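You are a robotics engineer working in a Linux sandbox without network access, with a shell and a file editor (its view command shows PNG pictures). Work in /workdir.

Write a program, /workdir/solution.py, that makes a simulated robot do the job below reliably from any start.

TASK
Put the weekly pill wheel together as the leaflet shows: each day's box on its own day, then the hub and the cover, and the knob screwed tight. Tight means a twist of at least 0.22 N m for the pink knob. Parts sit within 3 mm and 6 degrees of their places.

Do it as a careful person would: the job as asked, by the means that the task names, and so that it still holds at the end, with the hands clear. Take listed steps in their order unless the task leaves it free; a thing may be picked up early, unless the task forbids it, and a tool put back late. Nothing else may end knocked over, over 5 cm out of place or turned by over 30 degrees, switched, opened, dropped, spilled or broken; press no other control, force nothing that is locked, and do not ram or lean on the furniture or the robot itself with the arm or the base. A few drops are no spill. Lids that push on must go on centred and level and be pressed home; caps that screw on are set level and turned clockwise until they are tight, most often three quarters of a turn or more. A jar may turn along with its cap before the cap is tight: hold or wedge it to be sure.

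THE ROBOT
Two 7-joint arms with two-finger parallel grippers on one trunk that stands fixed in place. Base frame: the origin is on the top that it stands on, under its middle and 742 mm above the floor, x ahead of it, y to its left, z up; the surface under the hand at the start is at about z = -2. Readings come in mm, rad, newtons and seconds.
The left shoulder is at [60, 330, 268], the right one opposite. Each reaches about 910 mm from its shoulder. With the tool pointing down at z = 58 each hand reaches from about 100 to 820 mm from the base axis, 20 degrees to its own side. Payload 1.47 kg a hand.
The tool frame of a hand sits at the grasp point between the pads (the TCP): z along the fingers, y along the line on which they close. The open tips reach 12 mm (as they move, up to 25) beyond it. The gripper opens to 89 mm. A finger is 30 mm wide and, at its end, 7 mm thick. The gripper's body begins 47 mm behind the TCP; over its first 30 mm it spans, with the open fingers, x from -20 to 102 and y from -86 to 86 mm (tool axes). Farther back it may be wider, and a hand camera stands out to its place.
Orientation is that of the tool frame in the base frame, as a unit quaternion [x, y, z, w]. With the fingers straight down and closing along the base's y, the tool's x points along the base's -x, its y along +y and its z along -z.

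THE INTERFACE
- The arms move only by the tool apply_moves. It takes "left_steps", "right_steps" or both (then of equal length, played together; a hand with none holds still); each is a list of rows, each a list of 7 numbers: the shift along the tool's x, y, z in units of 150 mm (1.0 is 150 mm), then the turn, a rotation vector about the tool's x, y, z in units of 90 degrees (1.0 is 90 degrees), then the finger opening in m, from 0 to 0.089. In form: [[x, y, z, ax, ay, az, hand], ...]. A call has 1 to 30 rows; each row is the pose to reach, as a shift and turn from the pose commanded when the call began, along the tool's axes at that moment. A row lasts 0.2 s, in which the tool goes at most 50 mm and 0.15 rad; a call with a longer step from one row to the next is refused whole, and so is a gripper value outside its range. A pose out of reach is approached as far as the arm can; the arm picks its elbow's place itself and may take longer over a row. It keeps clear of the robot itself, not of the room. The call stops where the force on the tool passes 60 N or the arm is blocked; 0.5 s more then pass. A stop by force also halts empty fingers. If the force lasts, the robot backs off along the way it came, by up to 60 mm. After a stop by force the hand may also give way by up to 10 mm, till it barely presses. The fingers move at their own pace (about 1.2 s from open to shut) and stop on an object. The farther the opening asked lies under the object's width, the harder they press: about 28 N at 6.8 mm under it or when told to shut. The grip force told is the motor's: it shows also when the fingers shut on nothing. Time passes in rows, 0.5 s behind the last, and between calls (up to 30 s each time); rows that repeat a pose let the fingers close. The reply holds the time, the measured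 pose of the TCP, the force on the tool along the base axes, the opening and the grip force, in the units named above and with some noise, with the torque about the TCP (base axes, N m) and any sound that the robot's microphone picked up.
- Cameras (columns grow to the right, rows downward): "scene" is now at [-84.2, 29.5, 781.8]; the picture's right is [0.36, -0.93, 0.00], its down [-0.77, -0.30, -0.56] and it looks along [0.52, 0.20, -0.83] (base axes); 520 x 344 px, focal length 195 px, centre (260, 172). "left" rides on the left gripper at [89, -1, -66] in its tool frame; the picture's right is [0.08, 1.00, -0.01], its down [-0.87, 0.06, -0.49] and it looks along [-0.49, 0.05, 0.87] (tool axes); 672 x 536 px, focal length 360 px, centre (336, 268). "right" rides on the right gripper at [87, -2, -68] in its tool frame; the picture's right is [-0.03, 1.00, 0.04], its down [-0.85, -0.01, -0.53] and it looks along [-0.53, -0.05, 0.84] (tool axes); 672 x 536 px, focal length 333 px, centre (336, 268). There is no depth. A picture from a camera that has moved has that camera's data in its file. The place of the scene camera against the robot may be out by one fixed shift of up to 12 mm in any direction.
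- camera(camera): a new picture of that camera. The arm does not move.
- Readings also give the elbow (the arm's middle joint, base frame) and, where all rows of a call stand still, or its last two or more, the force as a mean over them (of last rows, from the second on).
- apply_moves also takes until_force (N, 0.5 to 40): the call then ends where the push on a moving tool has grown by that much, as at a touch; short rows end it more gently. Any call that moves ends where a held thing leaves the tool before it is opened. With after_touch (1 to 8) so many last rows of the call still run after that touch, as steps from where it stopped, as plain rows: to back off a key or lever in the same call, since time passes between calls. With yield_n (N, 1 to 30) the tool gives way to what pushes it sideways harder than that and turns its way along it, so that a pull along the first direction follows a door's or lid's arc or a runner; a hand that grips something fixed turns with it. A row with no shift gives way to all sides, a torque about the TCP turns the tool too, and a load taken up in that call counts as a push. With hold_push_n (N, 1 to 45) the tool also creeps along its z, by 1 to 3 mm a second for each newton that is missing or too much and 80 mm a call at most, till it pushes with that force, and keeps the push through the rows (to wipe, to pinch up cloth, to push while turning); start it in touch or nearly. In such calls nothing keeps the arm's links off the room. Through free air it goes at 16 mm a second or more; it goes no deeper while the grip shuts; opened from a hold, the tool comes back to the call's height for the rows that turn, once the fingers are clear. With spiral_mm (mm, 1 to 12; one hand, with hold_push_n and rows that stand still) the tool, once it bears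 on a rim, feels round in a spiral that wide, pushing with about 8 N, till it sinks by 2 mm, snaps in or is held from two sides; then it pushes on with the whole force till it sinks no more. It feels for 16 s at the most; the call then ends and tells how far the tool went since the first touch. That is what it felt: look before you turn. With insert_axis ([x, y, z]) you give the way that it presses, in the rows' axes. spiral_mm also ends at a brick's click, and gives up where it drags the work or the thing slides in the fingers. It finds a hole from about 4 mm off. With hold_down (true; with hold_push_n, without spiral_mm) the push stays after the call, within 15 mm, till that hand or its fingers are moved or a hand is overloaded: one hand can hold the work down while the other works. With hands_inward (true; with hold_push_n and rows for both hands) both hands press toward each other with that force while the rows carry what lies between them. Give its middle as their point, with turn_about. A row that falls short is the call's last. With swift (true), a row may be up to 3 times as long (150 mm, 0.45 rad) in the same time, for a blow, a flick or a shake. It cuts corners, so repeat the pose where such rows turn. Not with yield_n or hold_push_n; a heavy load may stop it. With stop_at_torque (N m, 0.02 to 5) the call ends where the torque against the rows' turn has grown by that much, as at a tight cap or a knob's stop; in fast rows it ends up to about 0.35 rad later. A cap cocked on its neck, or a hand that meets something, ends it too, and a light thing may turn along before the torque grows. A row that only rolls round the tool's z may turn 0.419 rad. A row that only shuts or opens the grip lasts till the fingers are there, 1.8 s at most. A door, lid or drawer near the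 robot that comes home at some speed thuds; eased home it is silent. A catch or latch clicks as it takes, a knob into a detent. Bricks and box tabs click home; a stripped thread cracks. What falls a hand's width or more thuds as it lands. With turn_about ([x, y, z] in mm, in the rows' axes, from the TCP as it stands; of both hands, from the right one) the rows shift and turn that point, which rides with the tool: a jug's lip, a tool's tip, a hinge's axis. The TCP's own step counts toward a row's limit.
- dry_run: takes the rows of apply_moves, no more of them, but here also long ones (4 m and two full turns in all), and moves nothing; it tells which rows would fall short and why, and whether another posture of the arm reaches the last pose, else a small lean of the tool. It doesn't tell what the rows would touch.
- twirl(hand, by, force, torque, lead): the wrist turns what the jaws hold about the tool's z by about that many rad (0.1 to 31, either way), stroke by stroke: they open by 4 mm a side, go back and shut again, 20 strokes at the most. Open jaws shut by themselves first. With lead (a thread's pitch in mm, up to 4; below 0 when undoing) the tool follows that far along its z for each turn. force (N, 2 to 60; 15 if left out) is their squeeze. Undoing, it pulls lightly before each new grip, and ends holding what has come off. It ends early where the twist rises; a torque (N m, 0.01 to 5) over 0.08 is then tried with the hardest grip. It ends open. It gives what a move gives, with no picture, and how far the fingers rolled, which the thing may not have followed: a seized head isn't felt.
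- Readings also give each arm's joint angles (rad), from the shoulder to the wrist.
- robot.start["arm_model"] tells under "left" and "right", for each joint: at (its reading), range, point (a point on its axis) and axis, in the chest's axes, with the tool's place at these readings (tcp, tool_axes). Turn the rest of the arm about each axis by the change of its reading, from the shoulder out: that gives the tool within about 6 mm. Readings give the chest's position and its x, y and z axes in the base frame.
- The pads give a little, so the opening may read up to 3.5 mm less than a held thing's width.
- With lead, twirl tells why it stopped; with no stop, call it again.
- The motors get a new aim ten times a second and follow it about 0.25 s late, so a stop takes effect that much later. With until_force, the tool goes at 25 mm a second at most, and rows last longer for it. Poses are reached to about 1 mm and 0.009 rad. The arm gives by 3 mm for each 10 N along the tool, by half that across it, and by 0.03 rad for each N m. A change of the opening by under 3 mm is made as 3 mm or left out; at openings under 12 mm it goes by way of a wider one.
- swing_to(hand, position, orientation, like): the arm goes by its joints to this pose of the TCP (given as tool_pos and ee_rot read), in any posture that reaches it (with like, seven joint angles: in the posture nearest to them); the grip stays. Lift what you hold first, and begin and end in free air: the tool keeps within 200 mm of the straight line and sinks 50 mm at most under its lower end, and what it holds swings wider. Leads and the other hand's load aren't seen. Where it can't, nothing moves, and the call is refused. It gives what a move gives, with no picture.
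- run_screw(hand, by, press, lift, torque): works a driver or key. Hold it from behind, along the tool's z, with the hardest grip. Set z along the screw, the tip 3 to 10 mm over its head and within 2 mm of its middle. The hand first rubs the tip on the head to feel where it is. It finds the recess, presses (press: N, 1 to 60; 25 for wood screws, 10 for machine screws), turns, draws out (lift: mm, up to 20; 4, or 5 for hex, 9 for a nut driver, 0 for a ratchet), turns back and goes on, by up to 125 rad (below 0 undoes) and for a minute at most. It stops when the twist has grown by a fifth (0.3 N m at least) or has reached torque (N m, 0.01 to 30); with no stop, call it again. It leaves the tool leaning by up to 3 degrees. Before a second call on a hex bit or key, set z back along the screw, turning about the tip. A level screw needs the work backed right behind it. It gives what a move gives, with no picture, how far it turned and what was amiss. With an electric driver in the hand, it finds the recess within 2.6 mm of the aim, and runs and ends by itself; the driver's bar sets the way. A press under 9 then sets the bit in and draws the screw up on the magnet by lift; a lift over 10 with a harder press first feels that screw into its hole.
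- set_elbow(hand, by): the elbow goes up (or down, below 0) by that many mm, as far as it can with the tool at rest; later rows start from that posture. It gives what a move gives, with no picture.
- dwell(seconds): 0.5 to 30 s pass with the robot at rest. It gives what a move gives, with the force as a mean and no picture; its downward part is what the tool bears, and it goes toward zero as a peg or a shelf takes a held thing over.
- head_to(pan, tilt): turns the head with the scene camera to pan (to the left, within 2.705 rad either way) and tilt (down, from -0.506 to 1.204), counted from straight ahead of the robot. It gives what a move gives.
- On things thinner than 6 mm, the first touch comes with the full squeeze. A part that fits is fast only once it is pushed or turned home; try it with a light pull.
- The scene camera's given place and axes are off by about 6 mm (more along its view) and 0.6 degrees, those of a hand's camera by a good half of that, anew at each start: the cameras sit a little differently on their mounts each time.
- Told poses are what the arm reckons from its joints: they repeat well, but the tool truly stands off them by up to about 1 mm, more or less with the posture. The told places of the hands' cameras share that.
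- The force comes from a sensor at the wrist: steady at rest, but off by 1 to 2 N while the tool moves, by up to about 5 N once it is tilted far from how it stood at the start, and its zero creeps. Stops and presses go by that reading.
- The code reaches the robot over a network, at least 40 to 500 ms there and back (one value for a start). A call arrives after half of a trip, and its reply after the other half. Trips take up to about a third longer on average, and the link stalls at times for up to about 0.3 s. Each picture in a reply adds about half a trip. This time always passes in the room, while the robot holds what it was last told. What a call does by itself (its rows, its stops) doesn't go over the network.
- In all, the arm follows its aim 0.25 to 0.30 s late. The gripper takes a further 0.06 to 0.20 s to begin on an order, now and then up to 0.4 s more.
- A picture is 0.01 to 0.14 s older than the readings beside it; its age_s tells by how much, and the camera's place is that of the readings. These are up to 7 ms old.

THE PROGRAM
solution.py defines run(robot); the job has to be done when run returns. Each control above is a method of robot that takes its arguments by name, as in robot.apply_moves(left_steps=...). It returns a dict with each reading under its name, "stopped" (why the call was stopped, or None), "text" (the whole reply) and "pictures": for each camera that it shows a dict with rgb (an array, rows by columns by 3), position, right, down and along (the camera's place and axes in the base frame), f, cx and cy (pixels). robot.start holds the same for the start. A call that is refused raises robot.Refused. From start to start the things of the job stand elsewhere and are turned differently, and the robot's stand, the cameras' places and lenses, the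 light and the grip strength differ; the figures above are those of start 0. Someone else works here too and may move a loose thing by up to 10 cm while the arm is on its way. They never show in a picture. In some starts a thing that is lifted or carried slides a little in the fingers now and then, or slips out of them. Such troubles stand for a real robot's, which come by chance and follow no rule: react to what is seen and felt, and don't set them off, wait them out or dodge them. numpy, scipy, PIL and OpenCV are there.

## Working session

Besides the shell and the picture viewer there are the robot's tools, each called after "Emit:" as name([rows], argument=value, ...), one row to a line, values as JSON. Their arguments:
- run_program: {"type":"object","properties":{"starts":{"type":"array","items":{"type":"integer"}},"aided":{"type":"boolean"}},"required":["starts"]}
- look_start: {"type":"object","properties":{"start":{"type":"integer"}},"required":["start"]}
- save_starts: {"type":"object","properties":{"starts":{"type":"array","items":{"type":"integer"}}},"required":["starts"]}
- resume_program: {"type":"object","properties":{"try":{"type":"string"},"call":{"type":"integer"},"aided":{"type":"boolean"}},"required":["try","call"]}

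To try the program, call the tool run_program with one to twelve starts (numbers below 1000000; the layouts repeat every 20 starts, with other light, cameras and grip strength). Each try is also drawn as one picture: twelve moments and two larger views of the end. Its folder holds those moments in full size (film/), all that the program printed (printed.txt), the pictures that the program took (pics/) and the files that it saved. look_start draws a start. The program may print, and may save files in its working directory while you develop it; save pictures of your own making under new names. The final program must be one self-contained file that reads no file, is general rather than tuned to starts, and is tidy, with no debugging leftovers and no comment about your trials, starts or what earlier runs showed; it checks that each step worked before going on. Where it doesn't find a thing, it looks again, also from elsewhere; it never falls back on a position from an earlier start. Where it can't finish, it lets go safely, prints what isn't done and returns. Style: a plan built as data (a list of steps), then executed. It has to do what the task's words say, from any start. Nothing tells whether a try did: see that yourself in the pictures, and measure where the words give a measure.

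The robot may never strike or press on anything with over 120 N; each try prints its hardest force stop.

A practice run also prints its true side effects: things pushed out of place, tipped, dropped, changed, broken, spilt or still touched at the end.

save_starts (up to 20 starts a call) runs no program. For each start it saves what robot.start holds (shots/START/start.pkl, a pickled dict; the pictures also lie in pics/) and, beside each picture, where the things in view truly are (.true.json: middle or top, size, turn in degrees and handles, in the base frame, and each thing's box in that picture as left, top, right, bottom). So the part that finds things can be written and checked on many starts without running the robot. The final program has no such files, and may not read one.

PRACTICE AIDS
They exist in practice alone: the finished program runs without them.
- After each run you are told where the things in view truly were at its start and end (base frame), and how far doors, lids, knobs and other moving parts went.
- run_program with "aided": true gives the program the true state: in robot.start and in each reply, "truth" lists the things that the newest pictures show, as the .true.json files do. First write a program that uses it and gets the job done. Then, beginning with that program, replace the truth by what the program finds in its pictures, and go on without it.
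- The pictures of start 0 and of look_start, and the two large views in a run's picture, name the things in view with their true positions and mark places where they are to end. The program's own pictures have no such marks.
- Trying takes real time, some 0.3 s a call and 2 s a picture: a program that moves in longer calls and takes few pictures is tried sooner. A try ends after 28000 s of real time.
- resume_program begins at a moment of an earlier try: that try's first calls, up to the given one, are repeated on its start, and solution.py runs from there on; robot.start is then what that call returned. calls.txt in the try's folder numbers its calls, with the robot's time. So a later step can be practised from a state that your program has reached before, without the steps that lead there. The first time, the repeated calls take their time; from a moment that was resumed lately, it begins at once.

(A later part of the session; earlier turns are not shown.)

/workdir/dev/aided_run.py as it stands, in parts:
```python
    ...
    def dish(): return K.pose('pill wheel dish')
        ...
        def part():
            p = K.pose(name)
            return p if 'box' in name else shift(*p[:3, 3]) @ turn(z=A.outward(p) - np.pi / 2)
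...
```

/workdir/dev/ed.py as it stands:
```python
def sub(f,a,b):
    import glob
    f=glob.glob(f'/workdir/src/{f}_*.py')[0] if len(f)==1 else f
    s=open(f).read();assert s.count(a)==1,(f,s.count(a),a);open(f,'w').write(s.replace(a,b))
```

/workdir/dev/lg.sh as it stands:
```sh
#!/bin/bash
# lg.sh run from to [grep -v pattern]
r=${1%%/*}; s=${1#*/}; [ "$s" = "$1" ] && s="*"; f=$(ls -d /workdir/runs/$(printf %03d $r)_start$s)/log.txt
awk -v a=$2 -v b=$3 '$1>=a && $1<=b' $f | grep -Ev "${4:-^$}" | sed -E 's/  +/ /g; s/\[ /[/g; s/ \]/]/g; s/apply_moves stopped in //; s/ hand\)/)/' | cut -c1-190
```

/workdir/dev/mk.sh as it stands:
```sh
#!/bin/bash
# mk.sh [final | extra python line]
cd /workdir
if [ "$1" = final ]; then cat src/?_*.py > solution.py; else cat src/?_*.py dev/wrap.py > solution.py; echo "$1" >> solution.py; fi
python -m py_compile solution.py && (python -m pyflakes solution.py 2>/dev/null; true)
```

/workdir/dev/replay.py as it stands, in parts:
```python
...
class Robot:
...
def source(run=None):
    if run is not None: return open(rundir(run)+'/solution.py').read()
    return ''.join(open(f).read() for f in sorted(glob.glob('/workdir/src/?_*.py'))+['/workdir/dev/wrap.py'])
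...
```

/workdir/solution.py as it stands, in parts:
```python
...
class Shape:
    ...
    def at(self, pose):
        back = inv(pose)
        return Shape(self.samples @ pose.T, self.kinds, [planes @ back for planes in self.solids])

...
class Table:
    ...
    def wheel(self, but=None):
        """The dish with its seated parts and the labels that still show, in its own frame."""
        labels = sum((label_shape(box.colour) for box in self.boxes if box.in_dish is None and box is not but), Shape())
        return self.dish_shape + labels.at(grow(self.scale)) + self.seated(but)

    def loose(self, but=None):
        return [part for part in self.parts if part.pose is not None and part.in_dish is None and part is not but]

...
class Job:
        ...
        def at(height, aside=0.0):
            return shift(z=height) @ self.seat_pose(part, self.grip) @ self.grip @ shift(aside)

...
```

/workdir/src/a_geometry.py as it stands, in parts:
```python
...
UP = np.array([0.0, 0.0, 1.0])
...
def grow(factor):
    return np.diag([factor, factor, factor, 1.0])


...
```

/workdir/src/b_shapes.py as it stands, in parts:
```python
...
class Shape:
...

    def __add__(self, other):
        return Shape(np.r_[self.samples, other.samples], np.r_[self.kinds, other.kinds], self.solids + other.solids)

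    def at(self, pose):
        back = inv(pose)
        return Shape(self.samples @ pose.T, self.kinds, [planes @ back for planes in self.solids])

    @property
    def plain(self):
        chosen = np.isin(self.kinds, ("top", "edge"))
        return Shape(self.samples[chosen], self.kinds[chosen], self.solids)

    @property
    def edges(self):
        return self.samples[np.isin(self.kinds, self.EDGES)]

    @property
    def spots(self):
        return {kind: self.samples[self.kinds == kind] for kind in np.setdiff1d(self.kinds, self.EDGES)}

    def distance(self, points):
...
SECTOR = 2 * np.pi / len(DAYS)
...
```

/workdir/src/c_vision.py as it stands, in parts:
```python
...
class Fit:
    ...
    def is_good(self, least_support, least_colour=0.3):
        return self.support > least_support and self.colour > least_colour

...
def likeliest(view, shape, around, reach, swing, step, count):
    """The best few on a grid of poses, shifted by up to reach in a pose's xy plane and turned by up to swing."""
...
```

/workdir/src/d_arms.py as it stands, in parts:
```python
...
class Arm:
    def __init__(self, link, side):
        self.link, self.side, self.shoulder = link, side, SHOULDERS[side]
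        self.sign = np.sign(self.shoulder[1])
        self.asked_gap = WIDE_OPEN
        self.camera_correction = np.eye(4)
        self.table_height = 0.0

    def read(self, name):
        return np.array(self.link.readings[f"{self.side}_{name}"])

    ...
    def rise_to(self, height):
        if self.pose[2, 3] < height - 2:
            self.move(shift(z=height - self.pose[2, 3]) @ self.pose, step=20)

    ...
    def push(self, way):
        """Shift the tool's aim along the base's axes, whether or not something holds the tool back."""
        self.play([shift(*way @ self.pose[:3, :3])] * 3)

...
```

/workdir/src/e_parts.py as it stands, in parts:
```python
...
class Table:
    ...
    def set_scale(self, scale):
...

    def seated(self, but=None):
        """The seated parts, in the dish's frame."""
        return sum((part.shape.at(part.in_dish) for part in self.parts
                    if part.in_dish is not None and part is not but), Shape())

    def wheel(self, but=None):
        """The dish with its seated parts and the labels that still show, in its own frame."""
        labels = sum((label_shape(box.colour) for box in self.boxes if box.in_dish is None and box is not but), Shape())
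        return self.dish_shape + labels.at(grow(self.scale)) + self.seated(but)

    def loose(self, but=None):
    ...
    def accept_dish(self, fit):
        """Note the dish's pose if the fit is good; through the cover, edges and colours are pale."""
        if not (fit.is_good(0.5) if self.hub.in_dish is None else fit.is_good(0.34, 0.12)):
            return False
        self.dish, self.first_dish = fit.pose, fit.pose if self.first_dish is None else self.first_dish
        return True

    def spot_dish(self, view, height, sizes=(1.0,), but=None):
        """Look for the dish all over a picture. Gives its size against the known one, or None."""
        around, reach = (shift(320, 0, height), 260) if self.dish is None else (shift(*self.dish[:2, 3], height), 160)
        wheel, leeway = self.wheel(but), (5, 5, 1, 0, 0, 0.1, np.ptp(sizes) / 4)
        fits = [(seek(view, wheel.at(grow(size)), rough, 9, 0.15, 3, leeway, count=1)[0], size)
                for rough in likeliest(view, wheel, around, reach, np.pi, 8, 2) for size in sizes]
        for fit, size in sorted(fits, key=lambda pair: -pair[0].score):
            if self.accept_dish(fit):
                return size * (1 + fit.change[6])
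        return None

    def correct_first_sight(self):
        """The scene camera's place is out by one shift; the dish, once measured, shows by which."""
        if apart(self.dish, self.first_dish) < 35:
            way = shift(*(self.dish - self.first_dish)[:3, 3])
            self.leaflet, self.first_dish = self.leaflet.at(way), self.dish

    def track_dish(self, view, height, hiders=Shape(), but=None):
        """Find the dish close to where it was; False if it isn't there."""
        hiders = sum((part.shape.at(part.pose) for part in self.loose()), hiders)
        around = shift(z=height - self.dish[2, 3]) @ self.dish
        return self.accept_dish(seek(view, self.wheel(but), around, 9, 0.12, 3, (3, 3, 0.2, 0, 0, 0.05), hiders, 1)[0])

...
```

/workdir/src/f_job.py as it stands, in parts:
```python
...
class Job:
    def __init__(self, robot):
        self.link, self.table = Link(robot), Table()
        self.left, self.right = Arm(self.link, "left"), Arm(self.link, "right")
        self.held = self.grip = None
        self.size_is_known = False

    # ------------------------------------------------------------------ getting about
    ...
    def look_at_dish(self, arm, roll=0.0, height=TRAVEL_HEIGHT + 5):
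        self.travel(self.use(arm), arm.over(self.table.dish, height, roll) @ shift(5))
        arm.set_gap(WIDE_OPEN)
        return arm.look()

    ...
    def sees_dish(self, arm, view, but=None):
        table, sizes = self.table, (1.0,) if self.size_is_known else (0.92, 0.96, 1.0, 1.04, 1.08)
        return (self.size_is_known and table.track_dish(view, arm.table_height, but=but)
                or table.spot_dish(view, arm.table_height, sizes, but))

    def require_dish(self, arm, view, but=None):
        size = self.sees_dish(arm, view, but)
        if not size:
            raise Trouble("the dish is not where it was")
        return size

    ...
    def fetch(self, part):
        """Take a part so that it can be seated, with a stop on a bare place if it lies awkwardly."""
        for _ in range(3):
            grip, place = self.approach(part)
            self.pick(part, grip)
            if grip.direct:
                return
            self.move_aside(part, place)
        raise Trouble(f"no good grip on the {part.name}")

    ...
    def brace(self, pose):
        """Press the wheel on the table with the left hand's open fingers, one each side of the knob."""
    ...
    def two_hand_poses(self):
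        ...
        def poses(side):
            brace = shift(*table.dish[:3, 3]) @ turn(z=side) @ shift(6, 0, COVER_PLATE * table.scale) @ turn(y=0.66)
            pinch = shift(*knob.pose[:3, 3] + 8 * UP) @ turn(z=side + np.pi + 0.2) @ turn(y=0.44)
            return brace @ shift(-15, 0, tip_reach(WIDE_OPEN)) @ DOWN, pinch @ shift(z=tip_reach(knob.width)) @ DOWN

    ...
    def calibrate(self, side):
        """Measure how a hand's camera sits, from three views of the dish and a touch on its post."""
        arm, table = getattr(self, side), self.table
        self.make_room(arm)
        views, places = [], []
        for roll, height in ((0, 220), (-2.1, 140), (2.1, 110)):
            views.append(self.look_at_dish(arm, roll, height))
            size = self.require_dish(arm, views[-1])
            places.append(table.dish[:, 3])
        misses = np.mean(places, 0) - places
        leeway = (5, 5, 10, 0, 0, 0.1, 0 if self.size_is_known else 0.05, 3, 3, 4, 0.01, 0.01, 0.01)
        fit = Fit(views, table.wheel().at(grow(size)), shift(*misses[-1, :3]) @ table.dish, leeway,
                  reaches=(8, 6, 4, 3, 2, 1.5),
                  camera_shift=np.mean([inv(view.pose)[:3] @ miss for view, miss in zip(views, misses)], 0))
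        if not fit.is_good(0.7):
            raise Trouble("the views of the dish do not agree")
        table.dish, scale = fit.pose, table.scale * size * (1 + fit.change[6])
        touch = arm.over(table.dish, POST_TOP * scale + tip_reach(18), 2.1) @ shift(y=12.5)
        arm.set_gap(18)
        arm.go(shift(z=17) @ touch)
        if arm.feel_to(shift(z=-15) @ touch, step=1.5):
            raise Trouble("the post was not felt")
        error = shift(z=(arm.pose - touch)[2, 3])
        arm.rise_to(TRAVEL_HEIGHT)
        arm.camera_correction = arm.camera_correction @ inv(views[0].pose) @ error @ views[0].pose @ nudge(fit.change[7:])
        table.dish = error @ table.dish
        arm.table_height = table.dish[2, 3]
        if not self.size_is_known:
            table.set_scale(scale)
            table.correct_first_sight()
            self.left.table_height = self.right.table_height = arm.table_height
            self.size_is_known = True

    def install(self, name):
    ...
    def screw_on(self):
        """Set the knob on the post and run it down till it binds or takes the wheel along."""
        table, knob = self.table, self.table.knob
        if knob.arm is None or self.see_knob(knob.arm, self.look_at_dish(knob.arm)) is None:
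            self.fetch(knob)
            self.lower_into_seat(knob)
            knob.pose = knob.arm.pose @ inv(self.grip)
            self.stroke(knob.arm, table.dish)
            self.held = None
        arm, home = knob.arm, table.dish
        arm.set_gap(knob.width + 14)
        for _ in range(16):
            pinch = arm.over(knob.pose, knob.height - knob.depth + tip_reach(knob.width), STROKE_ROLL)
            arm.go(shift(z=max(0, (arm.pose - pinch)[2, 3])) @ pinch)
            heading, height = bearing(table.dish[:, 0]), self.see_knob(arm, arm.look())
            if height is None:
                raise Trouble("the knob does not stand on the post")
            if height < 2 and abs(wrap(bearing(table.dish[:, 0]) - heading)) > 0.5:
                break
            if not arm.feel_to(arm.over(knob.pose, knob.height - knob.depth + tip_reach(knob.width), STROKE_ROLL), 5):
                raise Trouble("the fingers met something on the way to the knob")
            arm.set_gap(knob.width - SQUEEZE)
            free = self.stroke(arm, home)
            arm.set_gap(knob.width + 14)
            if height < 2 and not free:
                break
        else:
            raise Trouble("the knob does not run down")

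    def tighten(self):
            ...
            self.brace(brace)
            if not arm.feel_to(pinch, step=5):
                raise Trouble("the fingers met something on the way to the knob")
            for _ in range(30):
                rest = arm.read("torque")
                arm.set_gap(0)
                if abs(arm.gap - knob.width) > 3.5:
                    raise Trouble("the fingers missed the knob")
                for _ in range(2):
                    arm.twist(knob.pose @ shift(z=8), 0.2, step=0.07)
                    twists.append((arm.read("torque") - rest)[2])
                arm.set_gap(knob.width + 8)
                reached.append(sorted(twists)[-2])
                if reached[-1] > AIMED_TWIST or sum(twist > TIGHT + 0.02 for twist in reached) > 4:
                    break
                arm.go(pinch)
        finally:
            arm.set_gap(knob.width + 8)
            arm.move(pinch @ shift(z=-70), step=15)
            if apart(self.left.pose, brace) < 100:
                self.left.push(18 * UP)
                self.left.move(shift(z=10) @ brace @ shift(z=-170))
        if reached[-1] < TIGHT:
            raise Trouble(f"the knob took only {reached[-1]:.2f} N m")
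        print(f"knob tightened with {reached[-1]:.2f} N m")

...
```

```bash
cd /workdir && cat > dev/full_test.py <<'E'
import sys,time;sys.path.insert(0,'/workdir/dev')
from replay import *
rng=np.random.default_rng(0)
for run in sys.argv[1:]:
    ns={};exec(compile(source(run),'solution.py','exec'),ns);G=ns['_G'];G.out=io.StringIO();T=ns['Table'];td=T.track_dish;rec=[]
    def t2(s,view,height,hiders=ns['Shape'](),but=None):
        r=td(s,view,height,hiders,but)
        if s.hub.in_dish is not None and (not rec or rec[-1][0]!=G.n):
            x=G.T['pill wheel dish'];true=ns['shift'](*x['centre'][:2],height)@ns['turn'](z=np.radians(x['yaw']-90))
            rec.append((G.n,view,sum((p.shape.at(p.pose) for p in s.loose()),hiders),s.wheel(but).plain,true,s.cover.in_dish is not None))
        return r
    T.track_dish=t2
    try: ns['run'](Robot(run,330))
    except Stop: pass
    seek,shift,turn=ns['seek'],ns['shift'],ns['turn']
    print('==',run)
    for n,v,h,w,true,cov in rec[:13]:
        f=seek(v,w,true,9,.12,3,(3,3,.2,0,0,.05),h,1)[0]
        bad=[seek(v,w,true@turn(z=rng.uniform(0,6.3))@shift(rng.uniform(20,90))@turn(z=rng.uniform(0,6.3)),9,.12,3,(3,3,.2,0,0,.05),h,1)[0].support for i in range(6)]
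        rot=seek(v,w,true@turn(z=.4),9,.12,3,(3,3,.2,0,0,.05),h,1)[0].support
        t=time.time();g=[seek(v,w,r,9,.15,3,(5,5,1,0,0,.1),count=1)[0] for r in ns['likeliest'](v,w,shift(33,21)@true@turn(z=.3),160,np.pi/7,8,2)];g=max(g,key=lambda f:f.score)
        print(n,int(cov),f'dist {ns["apart"](v.pose,true):.0f} true {f.support:.2f} ({ns["apart"](f.pose,true):.1f}) bad {max(bad):.2f} rot {rot:.2f} global {g.support:.2f} ({ns["apart"](g.pose,true):.1f}) {time.time()-t:.1f}s')
E
(python dev/full_test.py 42/13 42/4 > /tmp/o1 &  python dev/full_test.py 42/6 42/16 41/7 > /tmp/o2; wait; cat /tmp/o1 /tmp/o2)
```

```text
screw_on: the dish is not where it was
screw_on: the dish is not where it was
screw_on: the dish is not where it was
screw_on: the dish is not where it was
== 42/13
224 0 dist 189 true 0.69 (0.5) bad 0.20 rot 0.41 global 0.65 (0.5) 0.5s
227 0 dist 175 true 0.67 (0.4) bad 0.20 rot 0.41 global 0.59 (0.5) 0.5s
229 0 dist 181 true 0.69 (0.5) bad 0.20 rot 0.40 global 0.62 (0.5) 0.5s
233 0 dist 157 true 0.65 (0.4) bad 0.19 rot 0.39 global 0.56 (0.5) 0.5s
239 0 dist 229 true 0.70 (0.2) bad 0.18 rot 0.38 global 0.64 (0.2) 0.5s
241 1 dist 229 true 0.74 (0.4) bad 0.19 rot 0.46 global 0.74 (0.4) 0.5s
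243 1 dist 501 true 0.75 (1.0) bad 0.24 rot 0.51 global 0.76 (1.4) 0.5s
254 1 dist 190 true 0.65 (0.4) bad 0.17 rot 0.39 global 0.58 (0.4) 0.5s
264 1 dist 428 true 0.72 (0.5) bad 0.35 rot 0.48 global 0.72 (1.7) 0.5s
266 1 dist 229 true 0.72 (0.2) bad 0.18 rot 0.45 global 0.72 (0.3) 0.5s
268 1 dist 500 true 0.75 (1.1) bad 0.33 rot 0.52 global 0.75 (1.6) 0.5s
279 1 dist 190 true 0.67 (0.4) bad 0.20 rot 0.41 global 0.59 (0.4) 0.5s
289 1 dist 428 true 0.70 (0.6) bad 0.31 rot 0.47 global 0.71 (1.9) 0.5s
install green box: the green box slipped out of the fingers
== 42/4
301 0 dist 195 true 0.64 (0.3) bad 0.12 rot 0.31 global 0.55 (0.3) 0.5s
305 0 dist 158 true 0.66 (0.2) bad 0.16 rot 0.30 global 0.55 (0.2) 0.4s
311 0 dist 225 true 0.67 (0.3) bad 0.14 rot 0.34 global 0.61 (0.3) 0.5s
313 1 dist 225 true 0.71 (0.3) bad 0.13 rot 0.42 global 0.71 (0.3) 0.5s
315 1 dist 564 true 0.68 (1.2) bad 0.25 rot 0.43 global 0.71 (2.6) 0.4s
326 1 dist 190 true 0.57 (0.7) bad 0.13 rot 0.31 global 0.49 (0.7) 0.5s
330 1 dist 178 true 0.57 (0.8) bad 0.13 rot 0.30 global 0.51 (0.8) 0.5s
install cover: the dish is not where it was
screw_on: the dish is not where it was
== 42/6
248 0 dist 187 true 0.70 (0.6) bad 0.18 rot 0.41 global 0.63 (0.6) 0.5s
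252 0 dist 152 true 0.70 (0.6) bad 0.16 rot 0.38 global 0.63 (0.7) 0.5s
258 0 dist 415 true 0.70 (1.2) bad 0.24 rot 0.40 global 0.68 (2.8) 0.5s
260 0 dist 220 true 0.68 (0.5) bad 0.18 rot 0.33 global 0.64 (0.5) 0.5s
262 1 dist 221 true 0.72 (0.6) bad 0.19 rot 0.44 global 0.72 (0.6) 0.5s
264 1 dist 516 true 0.69 (2.7) bad 0.23 rot 0.43 global 0.71 (3.8) 0.5s
275 1 dist 184 true 0.66 (0.8) bad 0.19 rot 0.39 global 0.57 (0.8) 0.5s
278 1 dist 172 true 0.42 (0.3) bad 0.22 rot 0.32 global 0.39 (0.4) 0.5s
284 1 dist 416 true 0.63 (1.2) bad 0.28 rot 0.48 global 0.63 (3.0) 0.5s
286 1 dist 220 true 0.56 (0.5) bad 0.19 rot 0.38 global 0.52 (0.6) 0.5s
289 1 dist 218 true 0.49 (0.4) bad 0.20 rot 0.34 global 0.46 (0.7) 0.5s
299 1 dist 172 true 0.44 (0.2) bad 0.19 rot 0.34 global 0.40 (0.7) 0.5s
309 1 dist 172 true 0.45 (0.6) bad 0.19 rot 0.33 global 0.41 (0.6) 0.5s
calibrate left: the dish is not where it was
calibrate left: the dish is not where it was
install hub: the fingers missed the hub
== 42/16
277 0 dist 189 true 0.70 (0.8) bad 0.15 rot 0.42 global 0.62 (0.9) 0.4s
281 0 dist 158 true 0.67 (0.8) bad 0.18 rot 0.40 global 0.54 (0.8) 0.4s
288 0 dist 229 true 0.70 (0.6) bad 0.16 rot 0.37 global 0.63 (0.6) 0.5s
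290 1 dist 227 true 0.74 (0.9) bad 0.17 rot 0.45 global 0.74 (1.0) 0.5s
293 1 dist 546 true 0.65 (1.4) bad 0.25 rot 0.48 global 0.70 (4.3) 0.5s
304 1 dist 186 true 0.62 (0.4) bad 0.19 rot 0.37 global 0.56 (0.4) 0.5s
307 1 dist 177 true 0.60 (1.0) bad 0.14 rot 0.38 global 0.54 (1.0) 0.5s
315 1 dist 177 true 0.60 (0.1) bad 0.17 rot 0.38 global 0.55 (0.1) 0.5s
325 1 dist 176 true 0.57 (0.4) bad 0.18 rot 0.39 global 0.52 (0.4) 0.5s
calibrate left: the views of the dish do not agree
calibrate left: the views of the dish do not agree
calibrate left: the views of the dish do not agree
== 41/7
```

```bash
cd /workdir && python - <<'E'
exec(open('dev/ed.py').read())
sub('e','''    def seated(self, but=None):''','''    @property
    def is_full(self):
        """Whether the cover is due. Through it the wheel looks pale, and one day much like the next."""
        return all(part.in_dish is not None for part in self.boxes + [self.hub])

    def seated(self, but=None):''')
sub('e','''        return self.dish_shape + labels.at(grow(self.scale)) + self.seated(but)
''','''        shape = self.dish_shape + labels.at(grow(self.scale)) + self.seated(but)
        return shape.plain if self.is_full else shape
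''')
sub('e','''        """Note the dish's pose if the fit is good; through the cover, edges and colours are pale."""
        if not (fit.is_good(0.5) if self.hub.in_dish is None else fit.is_good(0.34, 0.12)):''','''        """Note the dish's pose if the fit is good."""
        if not fit.is_good(0.3 if self.is_full else 0.5):''')
sub('e','''                for rough in likeliest(view, wheel, around, reach, np.pi, 8, 2) for size in sizes]''','''                for rough in likeliest(view, wheel, around, reach, SECTOR / 2 if self.is_full else np.pi, 8, 2)
                for size in sizes]''')
sub('e','''        around = shift(z=height - self.dish[2, 3]) @ self.dish
        return self.accept_dish(seek(view, self.wheel(but), around, 9, 0.12, 3,''','''        around, swing = shift(z=height - self.dish[2, 3]) @ self.dish, SECTOR / 2 if self.is_full else 0.12
        return self.accept_dish(seek(view, self.wheel(but), around, 9, swing, 3,''')
sub('d','''        self.camera_correction = np.eye(4)
''','''        self.camera_correction, self.is_calibrated = np.eye(4), False
''')
sub('f','''        self.size_is_known = False
''','')
sub('f','''        table, sizes = self.table, (1.0,) if self.size_is_known else (0.92, 0.96, 1.0, 1.04, 1.08)
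        return (self.size_is_known and table.track_dish(view, arm.table_height, but=but)
''','''        table, sizes = self.table, (1.0,) if arm.is_calibrated else np.linspace(0.85, 1.15, 11)
        return (arm.is_calibrated and table.track_dish(view, arm.table_height, but=but)
''')
sub('f','''        views, places = [], []
        for roll, height in ((0, 220), (-2.1, 140), (2.1, 110)):
            views.append(self.look_at_dish(arm, roll, height))
            size = self.require_dish(arm, views[-1])
            places.append(table.dish[:, 3])
        misses = np.mean(places, 0) - places
        leeway = (5, 5, 10, 0, 0, 0.1, 0 if self.size_is_known else 0.05, 3, 3, 4, 0.01, 0.01, 0.01)
''','''        views, places, size_is_known = [], [], self.left.is_calibrated or self.right.is_calibrated
        for roll, height in ((0, 220), (-2.1, 140), (2.1, 110)):
            views.append(self.look_at_dish(arm, roll, height))
            size = self.require_dish(arm, views[-1])
            if size_is_known:
                table.dish, size = shift(*(1 - 1 / size) * (views[-1].pose - table.dish)[:3, 3]) @ table.dish, 1
            places.append(table.dish[:, 3])
        misses = np.mean(places, 0) - places
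        leeway = (5, 5, 10, 0, 0, 0.1, 0 if size_is_known else 0.05, 3, 3, 4, 0.01, 0.01, 0.01)
''')
sub('f','''        arm.table_height = table.dish[2, 3]
        if not self.size_is_known:
            table.set_scale(scale)
            table.correct_first_sight()
            self.left.table_height = self.right.table_height = arm.table_height
            self.size_is_known = True
''','''        arm.table_height, arm.is_calibrated = table.dish[2, 3], True
        if not size_is_known:
            table.set_scale(scale)
            table.correct_first_sight()
            self.left.table_height = self.right.table_height = arm.table_height
''')
sub('f','''> 0.5:
                break''','''> 0.2:
                break''')
sub('f','for _ in range(16):','for _ in range(26):')
sub('f','turn(z=side + np.pi + 0.2)','turn(z=side + np.pi + 0.3)')
sub('f','''                for _ in range(2):
                    arm.twist''','''                for _ in range(3):
                    arm.twist''')
sub('f','''                self.left.push(18 * UP)
''','''                self.left.push(18 * UP)
                self.left.rise_to(brace[2, 3] + 8)
''')
E
grep -n size_is_known src/*; dev/mk.sh '_G.stop_after = 3'
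```

```text
src/f_job.py:364:        views, places, size_is_known = [], [], self.left.is_calibrated or self.right.is_calibrated
src/f_job.py:368:            if size_is_known:
src/f_job.py:372:        leeway = (5, 5, 10, 0, 0, 0.1, 0 if size_is_known else 0.05, 3, 3, 4, 0.01, 0.01, 0.01)
src/f_job.py:389:        if not size_is_known:
```

Emit:
run_program(starts=[1,2,3,8,9,16,7,12], aided=true)

```text
start 1: the program ran to its end; ended at 81 s after 29 calls; force stops 0; side effects: none; picture: runs/043_start1/film.png
truly, at the start (base frame, mm): pill wheel dish middle [348.0, 60.0, 24.0], turned -76.0 degrees; red day box middle [303.0, 244.0, 11.0], turned -158.0 degrees; orange day box middle [311.0, 317.0, 11.0], turned -141.0 degrees; yellow day box middle [239.0, 323.0, 11.0], turned 78.0 degrees; green day box middle [295.0, 408.0, 11.0], turned 176.0 degrees; teal day box middle [368.0, 345.0, 11.0], turned -63.0 degrees; blue day box middle [369.0, 223.0, 11.0], turned -172.0 degrees; purple day box middle [238.0, 231.0, 11.0], turned -113.0 degrees; gray hub middle [262.0, -314.0, 12.0], turned 157.0 degrees; clear cover middle [297.0, -165.0, 8.0], turned 154.0 degrees; pink knob middle [338.0, -306.0, 8.0], turned 102.0 degrees; pill wheel leaflet middle [585.0, -8.0, 126.0], turned -84.0 degrees; cover tray middle [302.0, -196.0, -1.0], turned -83.0 degrees; day box tray middle [300.0, 317.0, -1.0], turned -91.0 degrees
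truly, at the end (base frame, mm): pill wheel dish middle [348.0, 60.0, 24.0], turned -76.0 degrees; red day box middle [303.0, 244.0, 11.0], turned -158.0 degrees; orange day box middle [311.0, 317.0, 11.0], turned -141.0 degrees; yellow day box middle [239.0, 323.0, 11.0], turned 78.0 degrees; green day box middle [295.0, 408.0, 11.0], turned 176.0 degrees; teal day box middle [368.0, 345.0, 11.0], turned -63.0 degrees; blue day box middle [369.0, 223.0, 11.0], turned -172.0 degrees; purple day box middle [238.0, 231.0, 11.0], turned -113.0 degrees; gray hub middle [262.0, -314.0, 12.0], turned 157.0 degrees; clear cover middle [297.0, -165.0, 8.0], turned 154.0 degrees; pink knob middle [338.0, -306.0, 8.0], turned 102.0 degrees; pill wheel leaflet middle [585.0, -8.0, 126.0], turned -84.0 degrees; cover tray middle [302.0, -196.0, -1.0], turned -83.0 degrees; day box tray middle [300.0, 317.0, -1.0], turned -91.0 degrees
the pill wheel is put together

start 2: the program ran to its end; ended at 83 s after 28 calls; force stops 0; side effects: none; picture: runs/043_start2/film.png
truly, at the start (base frame, mm): pill wheel dish middle [384.0, 11.0, 26.0], turned -85.0 degrees; red day box middle [259.0, 174.0, 12.0], turned 139.0 degrees; orange day box middle [322.0, 362.0, 12.0], turned -56.0 degrees; yellow day box middle [412.0, 213.0, 12.0], turned 153.0 degrees; green day box middle [340.0, 283.0, 12.0], turned 167.0 degrees; teal day box middle [255.0, 270.0, 12.0], turned 112.0 degrees; blue day box middle [401.0, 334.0, 12.0], turned -24.0 degrees; purple day box middle [341.0, 200.0, 12.0], turned -88.0 degrees; gray hub middle [258.0, -317.0, 13.0], turned -44.0 degrees; clear cover middle [360.0, -199.0, 10.0], turned 40.0 degrees; pink knob middle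 [386.0, -317.0, 10.0], turned -57.0 degrees; day box tray middle [337.0, 277.0, 0.0], turned -86.0 degrees; pill wheel leaflet middle [599.0, 53.0, 127.0], turned -91.0 degrees; cover tray middle [343.0, -240.0, 0.0], turned -98.0 degrees; blue pajama top middle [326.0, 550.0, 24.0], its own corners (two of the hem, then the upper outer ends) [[350.0, 560.0, 6.0], [327.0, 568.0, -4.0], [262.0, 634.0, -5.0], [358.0, 451.0, 10.0]], the middle of its top edge [276.0, 529.0, -4.0], 22% lying open
truly, at the end (base frame, mm): pill wheel dish middle [384.0, 11.0, 26.0], turned -85.0 degrees; red day box middle [259.0, 174.0, 12.0], turned 139.0 degrees; orange day box middle [322.0, 362.0, 12.0], turned -56.0 degrees; yellow day box middle [412.0, 213.0, 12.0], turned 153.0 degrees; green day box middle [340.0, 283.0, 12.0], turned 167.0 degrees; teal day box middle [255.0, 270.0, 12.0], turned 112.0 degrees; blue day box middle [401.0, 334.0, 12.0], turned -24.0 degrees; purple day box middle [341.0, 200.0, 12.0], turned -88.0 degrees; gray hub middle [258.0, -317.0, 13.0], turned -44.0 degrees; clear cover middle [360.0, -199.0, 10.0], turned 40.0 degrees; pink knob middle [386.0, -317.0, 10.0], turned -57.0 degrees; pill wheel leaflet middle [599.0, 53.0, 127.0], turned -91.0 degrees; cover tray middle [343.0, -240.0, 0.0], turned -98.0 degrees; day box tray middle [337.0, 277.0, 0.0], turned -86.0 degrees
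the pill wheel is put together

start 3: the program ran to its end; ended at 87 s after 28 calls; force stops 0; side effects: none; picture: runs/043_start3/film.png
truly, at the start (base frame, mm): pill wheel dish middle [266.0, 89.0, 19.0], turned -103.0 degrees; red day box middle [324.0, 251.0, 7.0], turned 94.0 degrees; orange day box middle [420.0, 356.0, 7.0], turned 101.0 degrees; yellow day box middle [346.0, 439.0, 7.0], turned 81.0 degrees; green day box middle [258.0, 277.0, 7.0], turned -30.0 degrees; teal day box middle [423.0, 271.0, 7.0], turned 88.0 degrees; blue day box middle [344.0, 353.0, 7.0], turned -85.0 degrees; purple day box middle [254.0, 362.0, 7.0], turned -41.0 degrees; gray hub middle [246.0, -317.0, 8.0], turned 62.0 degrees; clear cover middle [274.0, -174.0, 5.0], turned -31.0 degrees; pink knob middle [314.0, -300.0, 5.0], turned -167.0 degrees; pill wheel leaflet middle [570.0, 79.0, 124.0], turned -95.0 degrees; day box tray middle [342.0, 341.0, -4.0], turned -94.0 degrees; cover tray middle [282.0, -209.0, -3.0], turned -85.0 degrees; blue pajama top middle [332.0, 632.0, 21.0], its own corners (two of the hem, then the upper outer ends) [[357.0, 640.0, 3.0], [335.0, 650.0, -8.0], [276.0, 723.0, -8.0], [354.0, 531.0, 7.0]], the middle of its top edge [280.0, 616.0, -8.0], 22% lying open
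truly, at the end (base frame, mm): pill wheel dish middle [266.0, 89.0, 19.0], turned -103.0 degrees; red day box middle [324.0, 251.0, 7.0], turned 94.0 degrees; orange day box middle [420.0, 356.0, 7.0], turned 101.0 degrees; yellow day box middle [346.0, 439.0, 7.0], turned 81.0 degrees; green day box middle [258.0, 277.0, 7.0], turned -30.0 degrees; teal day box middle [423.0, 271.0, 7.0], turned 88.0 degrees; blue day box middle [344.0, 353.0, 7.0], turned -85.0 degrees; purple day box middle [254.0, 362.0, 7.0], turned -41.0 degrees; gray hub middle [246.0, -317.0, 8.0], turned 62.0 degrees; clear cover middle [274.0, -174.0, 5.0], turned -31.0 degrees; pink knob middle [314.0, -300.0, 5.0], turned -167.0 degrees; pill wheel leaflet middle [570.0, 79.0, 124.0], turned -95.0 degrees; day box tray middle [342.0, 341.0, -4.0], turned -94.0 degrees; cover tray middle [282.0, -209.0, -3.0], turned -85.0 degrees
the pill wheel is put together

start 8: the program ran to its end; ended at 89 s after 30 calls; force stops 0; side effects: none; picture: runs/043_start8/film.png
truly, at the start (base frame, mm): pill wheel dish middle [307.0, 131.0, 19.0], turned 82.0 degrees; red day box middle [440.0, 312.0, 7.0], turned 101.0 degrees; orange day box middle [271.0, 385.0, 7.0], turned 79.0 degrees; yellow day box middle [349.0, 299.0, 7.0], turned 94.0 degrees; green day box middle [443.0, 387.0, 7.0], turned -104.0 degrees; teal day box middle [360.0, 447.0, 7.0], turned 121.0 degrees; blue day box middle [351.0, 391.0, 7.0], turned -40.0 degrees; purple day box middle [285.0, 270.0, 7.0], turned -105.0 degrees; gray hub middle [330.0, -240.0, 8.0], turned 69.0 degrees; clear cover middle [396.0, -97.0, 5.0], turned 89.0 degrees; pink knob middle [436.0, -246.0, 5.0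], turned 143.0 degrees; pill wheel leaflet middle [616.0, 120.0, 123.0], turned -84.0 degrees; day box tray middle [352.0, 379.0, -4.0], turned -84.0 degrees; cover tray middle [384.0, -145.0, -4.0], turned -91.0 degrees; blue pajama top middle [291.0, 659.0, 20.0], its own corners (two of the hem, then the upper outer ends) [[315.0, 671.0, 2.0], [292.0, 678.0, -8.0], [223.0, 741.0, -9.0], [328.0, 563.0, 6.0]], the middle of its top edge [242.0, 636.0, -8.0], 22% lying open
truly, at the end (base frame, mm): pill wheel dish middle [307.0, 131.0, 19.0], turned 82.0 degrees; red day box middle [440.0, 312.0, 7.0], turned 101.0 degrees; orange day box middle [271.0, 385.0, 7.0], turned 79.0 degrees; yellow day box middle [349.0, 299.0, 7.0], turned 94.0 degrees; green day box middle [443.0, 387.0, 7.0], turned -104.0 degrees; teal day box middle [360.0, 447.0, 7.0], turned 121.0 degrees; blue day box middle [351.0, 391.0, 7.0], turned -40.0 degrees; purple day box middle [285.0, 270.0, 7.0], turned -105.0 degrees; gray hub middle [330.0, -240.0, 8.0], turned 69.0 degrees; clear cover middle [396.0, -97.0, 5.0], turned 89.0 degrees; pink knob middle [436.0, -246.0, 5.0], turned 143.0 degrees; day box tray middle [352.0, 379.0, -4.0], turned -84.0 degrees; pill wheel leaflet middle [616.0, 120.0, 123.0], turned -84.0 degrees; cover tray middle [384.0, -145.0, -4.0], turned -91.0 degrees
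the pill wheel is put together

start 9: the program ran to its end; ended at 93 s after 30 calls; force stops 0; side effects: none; picture: runs/043_start9/film.png
truly, at the start (base frame, mm): pill wheel dish middle [382.0, 19.0, 25.0], turned 95.0 degrees; red day box middle [331.0, 352.0, 13.0], turned 139.0 degrees; orange day box middle [397.0, 213.0, 13.0], turned 67.0 degrees; yellow day box middle [401.0, 276.0, 13.0], turned 117.0 degrees; green day box middle [337.0, 275.0, 13.0], turned -175.0 degrees; teal day box middle [259.0, 214.0, 13.0], turned -176.0 degrees; blue day box middle [239.0, 303.0, 13.0], turned -86.0 degrees; purple day box middle [331.0, 204.0, 13.0], turned -109.0 degrees; gray hub middle [367.0, -333.0, 13.0], turned 40.0 degrees; clear cover middle [385.0, -205.0, 10.0], turned -54.0 degrees; pink knob middle [432.0, -313.0, 10.0], turned -100.0 degrees; pill wheel leaflet middle [586.0, 139.0, 128.0], turned -88.0 degrees; cover tray middle [386.0, -227.0, 1.0], turned -84.0 degrees; day box tray middle [328.0, 291.0, 1.0], turned -88.0 degrees
truly, at the end (base frame, mm): pill wheel dish middle [383.0, 19.0, 25.0], turned 95.0 degrees; red day box middle [331.0, 352.0, 13.0], turned 139.0 degrees; orange day box middle [397.0, 213.0, 13.0], turned 67.0 degrees; yellow day box middle [401.0, 276.0, 13.0], turned 117.0 degrees; green day box middle [337.0, 275.0, 13.0], turned -175.0 degrees; teal day box middle [259.0, 214.0, 13.0], turned -176.0 degrees; blue day box middle [239.0, 303.0, 13.0], turned -86.0 degrees; purple day box middle [331.0, 204.0, 13.0], turned -109.0 degrees; gray hub middle [367.0, -333.0, 13.0], turned 40.0 degrees; clear cover middle [385.0, -205.0, 10.0], turned -54.0 degrees; pink knob middle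 [432.0, -313.0, 10.0], turned -100.0 degrees; pill wheel leaflet middle [586.0, 139.0, 128.0], turned -88.0 degrees; cover tray middle [386.0, -227.0, 1.0], turned -84.0 degrees; day box tray middle [328.0, 291.0, 1.0], turned -88.0 degrees
the pill wheel is put together

start 16: the program ran to its end; ended at 78 s after 28 calls; force stops 0; side effects: none; picture: runs/043_start16/film.png
truly, at the start (base frame, mm): pill wheel dish middle [303.0, 67.0, 20.0], turned -134.0 degrees; red day box middle [464.0, 233.0, 8.0], turned -147.0 degrees; orange day box middle [292.0, 219.0, 8.0], turned 87.0 degrees; yellow day box middle [360.0, 342.0, 8.0], turned 122.0 degrees; green day box middle [309.0, 308.0, 8.0], turned -106.0 degrees; teal day box middle [435.0, 350.0, 8.0], turned 84.0 degrees; blue day box middle [360.0, 237.0, 8.0], turned -177.0 degrees; purple day box middle [357.0, 410.0, 8.0], turned -105.0 degrees; gray hub middle [294.0, -309.0, 9.0], turned 124.0 degrees; clear cover middle [337.0, -180.0, 6.0], turned 4.0 degrees; pink knob middle [389.0, -323.0, 5.0], turned 134.0 degrees; pill wheel leaflet middle [623.0, 58.0, 124.0], turned -87.0 degrees; cover tray middle [341.0, -209.0, -3.0], turned -86.0 degrees; day box tray middle [370.0, 328.0, -3.0], turned -89.0 degrees
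truly, at the end (base frame, mm): pill wheel dish middle [303.0, 67.0, 20.0], turned -134.0 degrees; red day box middle [464.0, 233.0, 8.0], turned -147.0 degrees; orange day box middle [292.0, 219.0, 8.0], turned 87.0 degrees; yellow day box middle [360.0, 342.0, 8.0], turned 122.0 degrees; green day box middle [309.0, 308.0, 8.0], turned -106.0 degrees; teal day box middle [435.0, 350.0, 8.0], turned 84.0 degrees; blue day box middle [360.0, 237.0, 8.0], turned -177.0 degrees; purple day box middle [357.0, 410.0, 8.0], turned -105.0 degrees; gray hub middle [294.0, -309.0, 9.0], turned 124.0 degrees; clear cover middle [337.0, -180.0, 6.0], turned 4.0 degrees; pink knob middle [389.0, -323.0, 5.0], turned 134.0 degrees; day box tray middle [370.0, 328.0, -3.0], turned -89.0 degrees; pill wheel leaflet middle [623.0, 58.0, 124.0], turned -87.0 degrees; cover tray middle [341.0, -209.0, -3.0], turned -86.0 degrees
the pill wheel is put together

start 7: the program ran to its end; ended at 88 s after 28 calls; force stops 0; side effects: none; picture: runs/043_start7/film.png
truly, at the start (base frame, mm): pill wheel dish middle [399.0, 81.0, 21.0], turned 106.0 degrees; red day box middle [261.0, 394.0, 8.0], turned -166.0 degrees; orange day box middle [373.0, 315.0, 8.0], turned -88.0 degrees; yellow day box middle [199.0, 317.0, 8.0], turned -103.0 degrees; green day box middle [291.0, 312.0, 8.0], turned 169.0 degrees; teal day box middle [219.0, 245.0, 8.0], turned 27.0 degrees; blue day box middle [300.0, 230.0, 8.0], turned 96.0 degrees; purple day box middle [359.0, 244.0, 8.0], turned -64.0 degrees; gray hub middle [311.0, -342.0, 9.0], turned 117.0 degrees; clear cover middle [341.0, -200.0, 6.0], turned -43.0 degrees; pink knob middle [423.0, -292.0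, 5.0], turned -143.0 degrees; day box tray middle [287.0, 321.0, -4.0], turned -80.0 degrees; pill wheel leaflet middle [602.0, 89.0, 123.0], turned -82.0 degrees; cover tray middle [350.0, -228.0, -4.0], turned -81.0 degrees; blue pajama top middle [259.0, 600.0, 20.0], its own corners (two of the hem, then the upper outer ends) [[282.0, 612.0, 2.0], [259.0, 618.0, -8.0], [187.0, 678.0, -9.0], [300.0, 505.0, 6.0]], the middle of its top edge [211.0, 574.0, -8.0], 22% lying open
truly, at the end (base frame, mm): pill wheel dish middle [399.0, 81.0, 21.0], turned 106.0 degrees; red day box middle [261.0, 394.0, 8.0], turned -166.0 degrees; orange day box middle [373.0, 315.0, 8.0], turned -88.0 degrees; yellow day box middle [199.0, 317.0, 8.0], turned -103.0 degrees; green day box middle [291.0, 312.0, 8.0], turned 169.0 degrees; teal day box middle [219.0, 245.0, 8.0], turned 27.0 degrees; blue day box middle [300.0, 230.0, 8.0], turned 96.0 degrees; purple day box middle [359.0, 244.0, 8.0], turned -64.0 degrees; gray hub middle [311.0, -342.0, 9.0], turned 117.0 degrees; clear cover middle [341.0, -200.0, 6.0], turned -43.0 degrees; pink knob middle [423.0, -292.0, 5.0], turned -143.0 degrees; pill wheel leaflet middle [602.0, 89.0, 123.0], turned -82.0 degrees; day box tray middle [287.0, 321.0, -4.0], turned -80.0 degrees; cover tray middle [350.0, -228.0, -4.0], turned -81.0 degrees
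the pill wheel is put together

start 12: the program ran to its end; ended at 78 s after 28 calls; force stops 0; side effects: none; picture: runs/043_start12/film.png
truly, at the start (base frame, mm): pill wheel dish middle [410.0, 34.0, 27.0], turned -10.0 degrees; red day box middle [377.0, 291.0, 15.0], turned -119.0 degrees; orange day box middle [441.0, 295.0, 15.0], turned -164.0 degrees; yellow day box middle [299.0, 238.0, 15.0], turned 53.0 degrees; green day box middle [316.0, 319.0, 15.0], turned -7.0 degrees; teal day box middle [431.0, 374.0, 15.0], turned -87.0 degrees; blue day box middle [374.0, 210.0, 15.0], turned -35.0 degrees; purple day box middle [453.0, 220.0, 15.0], turned 121.0 degrees; gray hub middle [296.0, -305.0, 16.0], turned 43.0 degrees; clear cover middle [349.0, -205.0, 13.0], turned 98.0 degrees; pink knob middle [360.0, -310.0, 13.0], turned 107.0 degrees; day box tray middle [390.0, 303.0, 4.0], turned -103.0 degrees; pill wheel leaflet middle [607.0, -26.0, 131.0], turned -92.0 degrees; cover tray middle [338.0, -240.0, 4.0], turned -96.0 degrees; blue pajama top middle [392.0, 583.0, 28.0], its own corners (two of the hem, then the upper outer ends) [[418.0, 590.0, 10.0], [396.0, 601.0, 0.0], [339.0, 675.0, -1.0], [411.0, 481.0, 14.0]], the middle of its top edge [340.0, 569.0, 0.0], 22% lying open
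truly, at the end (base frame, mm): pill wheel dish middle [410.0, 34.0, 27.0], turned -10.0 degrees; red day box middle [377.0, 291.0, 15.0], turned -119.0 degrees; orange day box middle [441.0, 295.0, 15.0], turned -164.0 degrees; yellow day box middle [299.0, 238.0, 15.0], turned 53.0 degrees; green day box middle [316.0, 319.0, 15.0], turned -7.0 degrees; teal day box middle [431.0, 374.0, 15.0], turned -87.0 degrees; blue day box middle [374.0, 210.0, 15.0], turned -35.0 degrees; purple day box middle [453.0, 220.0, 15.0], turned 121.0 degrees; gray hub middle [296.0, -305.0, 16.0], turned 43.0 degrees; clear cover middle [349.0, -205.0, 13.0], turned 98.0 degrees; pink knob middle [360.0, -310.0, 13.0], turned 107.0 degrees; pill wheel leaflet middle [607.0, -26.0, 131.0], turned -92.0 degrees; day box tray middle [390.0, 303.0, 4.0], turned -103.0 degrees; cover tray middle [338.0, -240.0, 4.0], turned -96.0 degrees
the pill wheel is put together
```

```bash
cd /workdir && for s in 1 2 3 8 9 16 7 12; do echo == $s; dev/lg.sh 43/$s 0 99 '>|# |spot_leaflet True' | sed -E 's/at \[[^]]*\] tilt [^ ]* //; s/yaw [^ ]* //; s/scores ([^ ]*).*/\1/' | awk '/spot_dish/{printf "%s:%s ", $3, $NF; next} {print}'; done
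```

```text
== 1
1.04:80/93 1.02:96/98 1.02:95/100 1.02:94/100  15 calibrate 160.04 [160.0, 160.0, 62.0] err [-0. -0.1 0.1] 0.5 [-1.82 -3.57 4.45] 0.93 95/100
0.99:95/99 0.99:93/99 0.98:95/99  29 calibrate 160.04 [160.0, 160.0, 62.0] err [0.2 0.7 0.3] 0.2 [0.86 3. -1.89] 0.93 95/99
 29 cpu 23.32
== 2
1.06:78/87 1.04:91/96 1.03:91/98 1.03:88/98  16 calibrate 164.04 [163.0, 163.0, 63.0] err [-0.1 0.7 0.5] 0.0 [1.65 -0.25 1.27] 0.89 91/98
0.99:90/100 0.99:93/99 0.98:94/99  28 calibrate 164.04 [163.0, 163.0, 63.0] err [-0. 1. -0.3] 0.5 [1.06 0.77 -0.88] 0.91 94/99
 28 cpu 22.94
== 3
0.94:74/72 0.90:93/95 0.89:95/98 0.89:94/98  16 calibrate 145.06 [144.0, 144.0, 55.0] err [-0.1 -0. 0.2] -1.0 [-1.2 2.98 1.41] 0.89 95/98
1.01:86/98 1.01:89/98 1.02:90/98  28 calibrate 145.06 [144.0, 144.0, 55.0] err [-0.1 -0.4 0.] 0.2 [-0.85 0.41 4.74] 0.85 90/98
 28 cpu 22.43
== 8
0.98:78/95 0.94:82/100 0.93:87/100 0.92:88/100  16 calibrate 152.08 [150.0, 150.0, 58.0] err [-0.6 -0.1 0.] 0.9 [5.54 -1.73 -1.5] 0.85 88/100
0.99:85/99 0.98:87/100 0.98:83/99  30 calibrate 152.08 [150.0, 150.0, 58.0] err [-1.3 -0.1 0.] 0.5 [1.77 2.13 -3.82] 0.79 87/100
 30 cpu 22.27
== 9
1.01:73/78 1.03:91/99 1.03:93/99 1.04:92/100  16 calibrate 157.90 [157.0, 157.0, 60.0] err [-0.4 0.4 0.6] 0.4 [2.85 -3.39 8.58] 0.92 93/99
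0.98:83/99 0.97:89/100 0.96:89/97  30 calibrate 157.90 [157.0, 157.0, 60.0] err [-0.9 0.9 -0.5] 0.3 [1.3 -1.67 -6.99] 0.85 89/100
 30 cpu 22.65
== 16
0.95:70/52 0.90:93/99 0.88:92/100 0.87:94/100  16 calibrate 145.21 [145.0, 145.0, 56.0] err [-0.7 -0.9 -0.8] -0.4 [-4.65 0.08 -2.75] 0.92 94/100
1.03:91/100 1.03:93/100 1.04:94/100  28 calibrate 145.21 [145.0, 145.0, 56.0] err [-0.4 -0.6 -0.] -0.1 [0.76 -1.69 6.18] 0.92 94/100
 28 cpu 22.12
== 7
1.06:79/86 1.01:87/100 1.00:88/100 1.00:87/100  16 calibrate 160.45 [160.0, 160.0, 61.0] err [0.2 -0.4 0.3] -0.3 [-0.41 -1.79 3.67] 0.89 89/100
1.03:93/99 1.04:93/100 1.05:90/100  28 calibrate 160.45 [160.0, 160.0, 61.0] err [-0.9 -0.7 0.3] 0.0 [0.04 0.69 9.15] 0.93 94/99
 28 cpu 22.79
== 12
0.99:79/82 0.97:93/98 0.97:94/100 0.97:91/100  16 calibrate 150.96 [150.0, 150.0, 58.0] err [-0.2 -1.4 -0.6] 0.2 [-1.06 -2.12 1.59] 0.92 94/100
1.01:93/100 1.02:95/100 1.02:95/100  28 calibrate 150.96 [150.0, 150.0, 58.0] err [0.1 0.3 0.1] 0.2 [4.38 0.51 2.95] 0.93 95/100
 28 cpu 22.38
```

```bash
cd /workdir && dev/mk.sh
```

```text
(no output)
```

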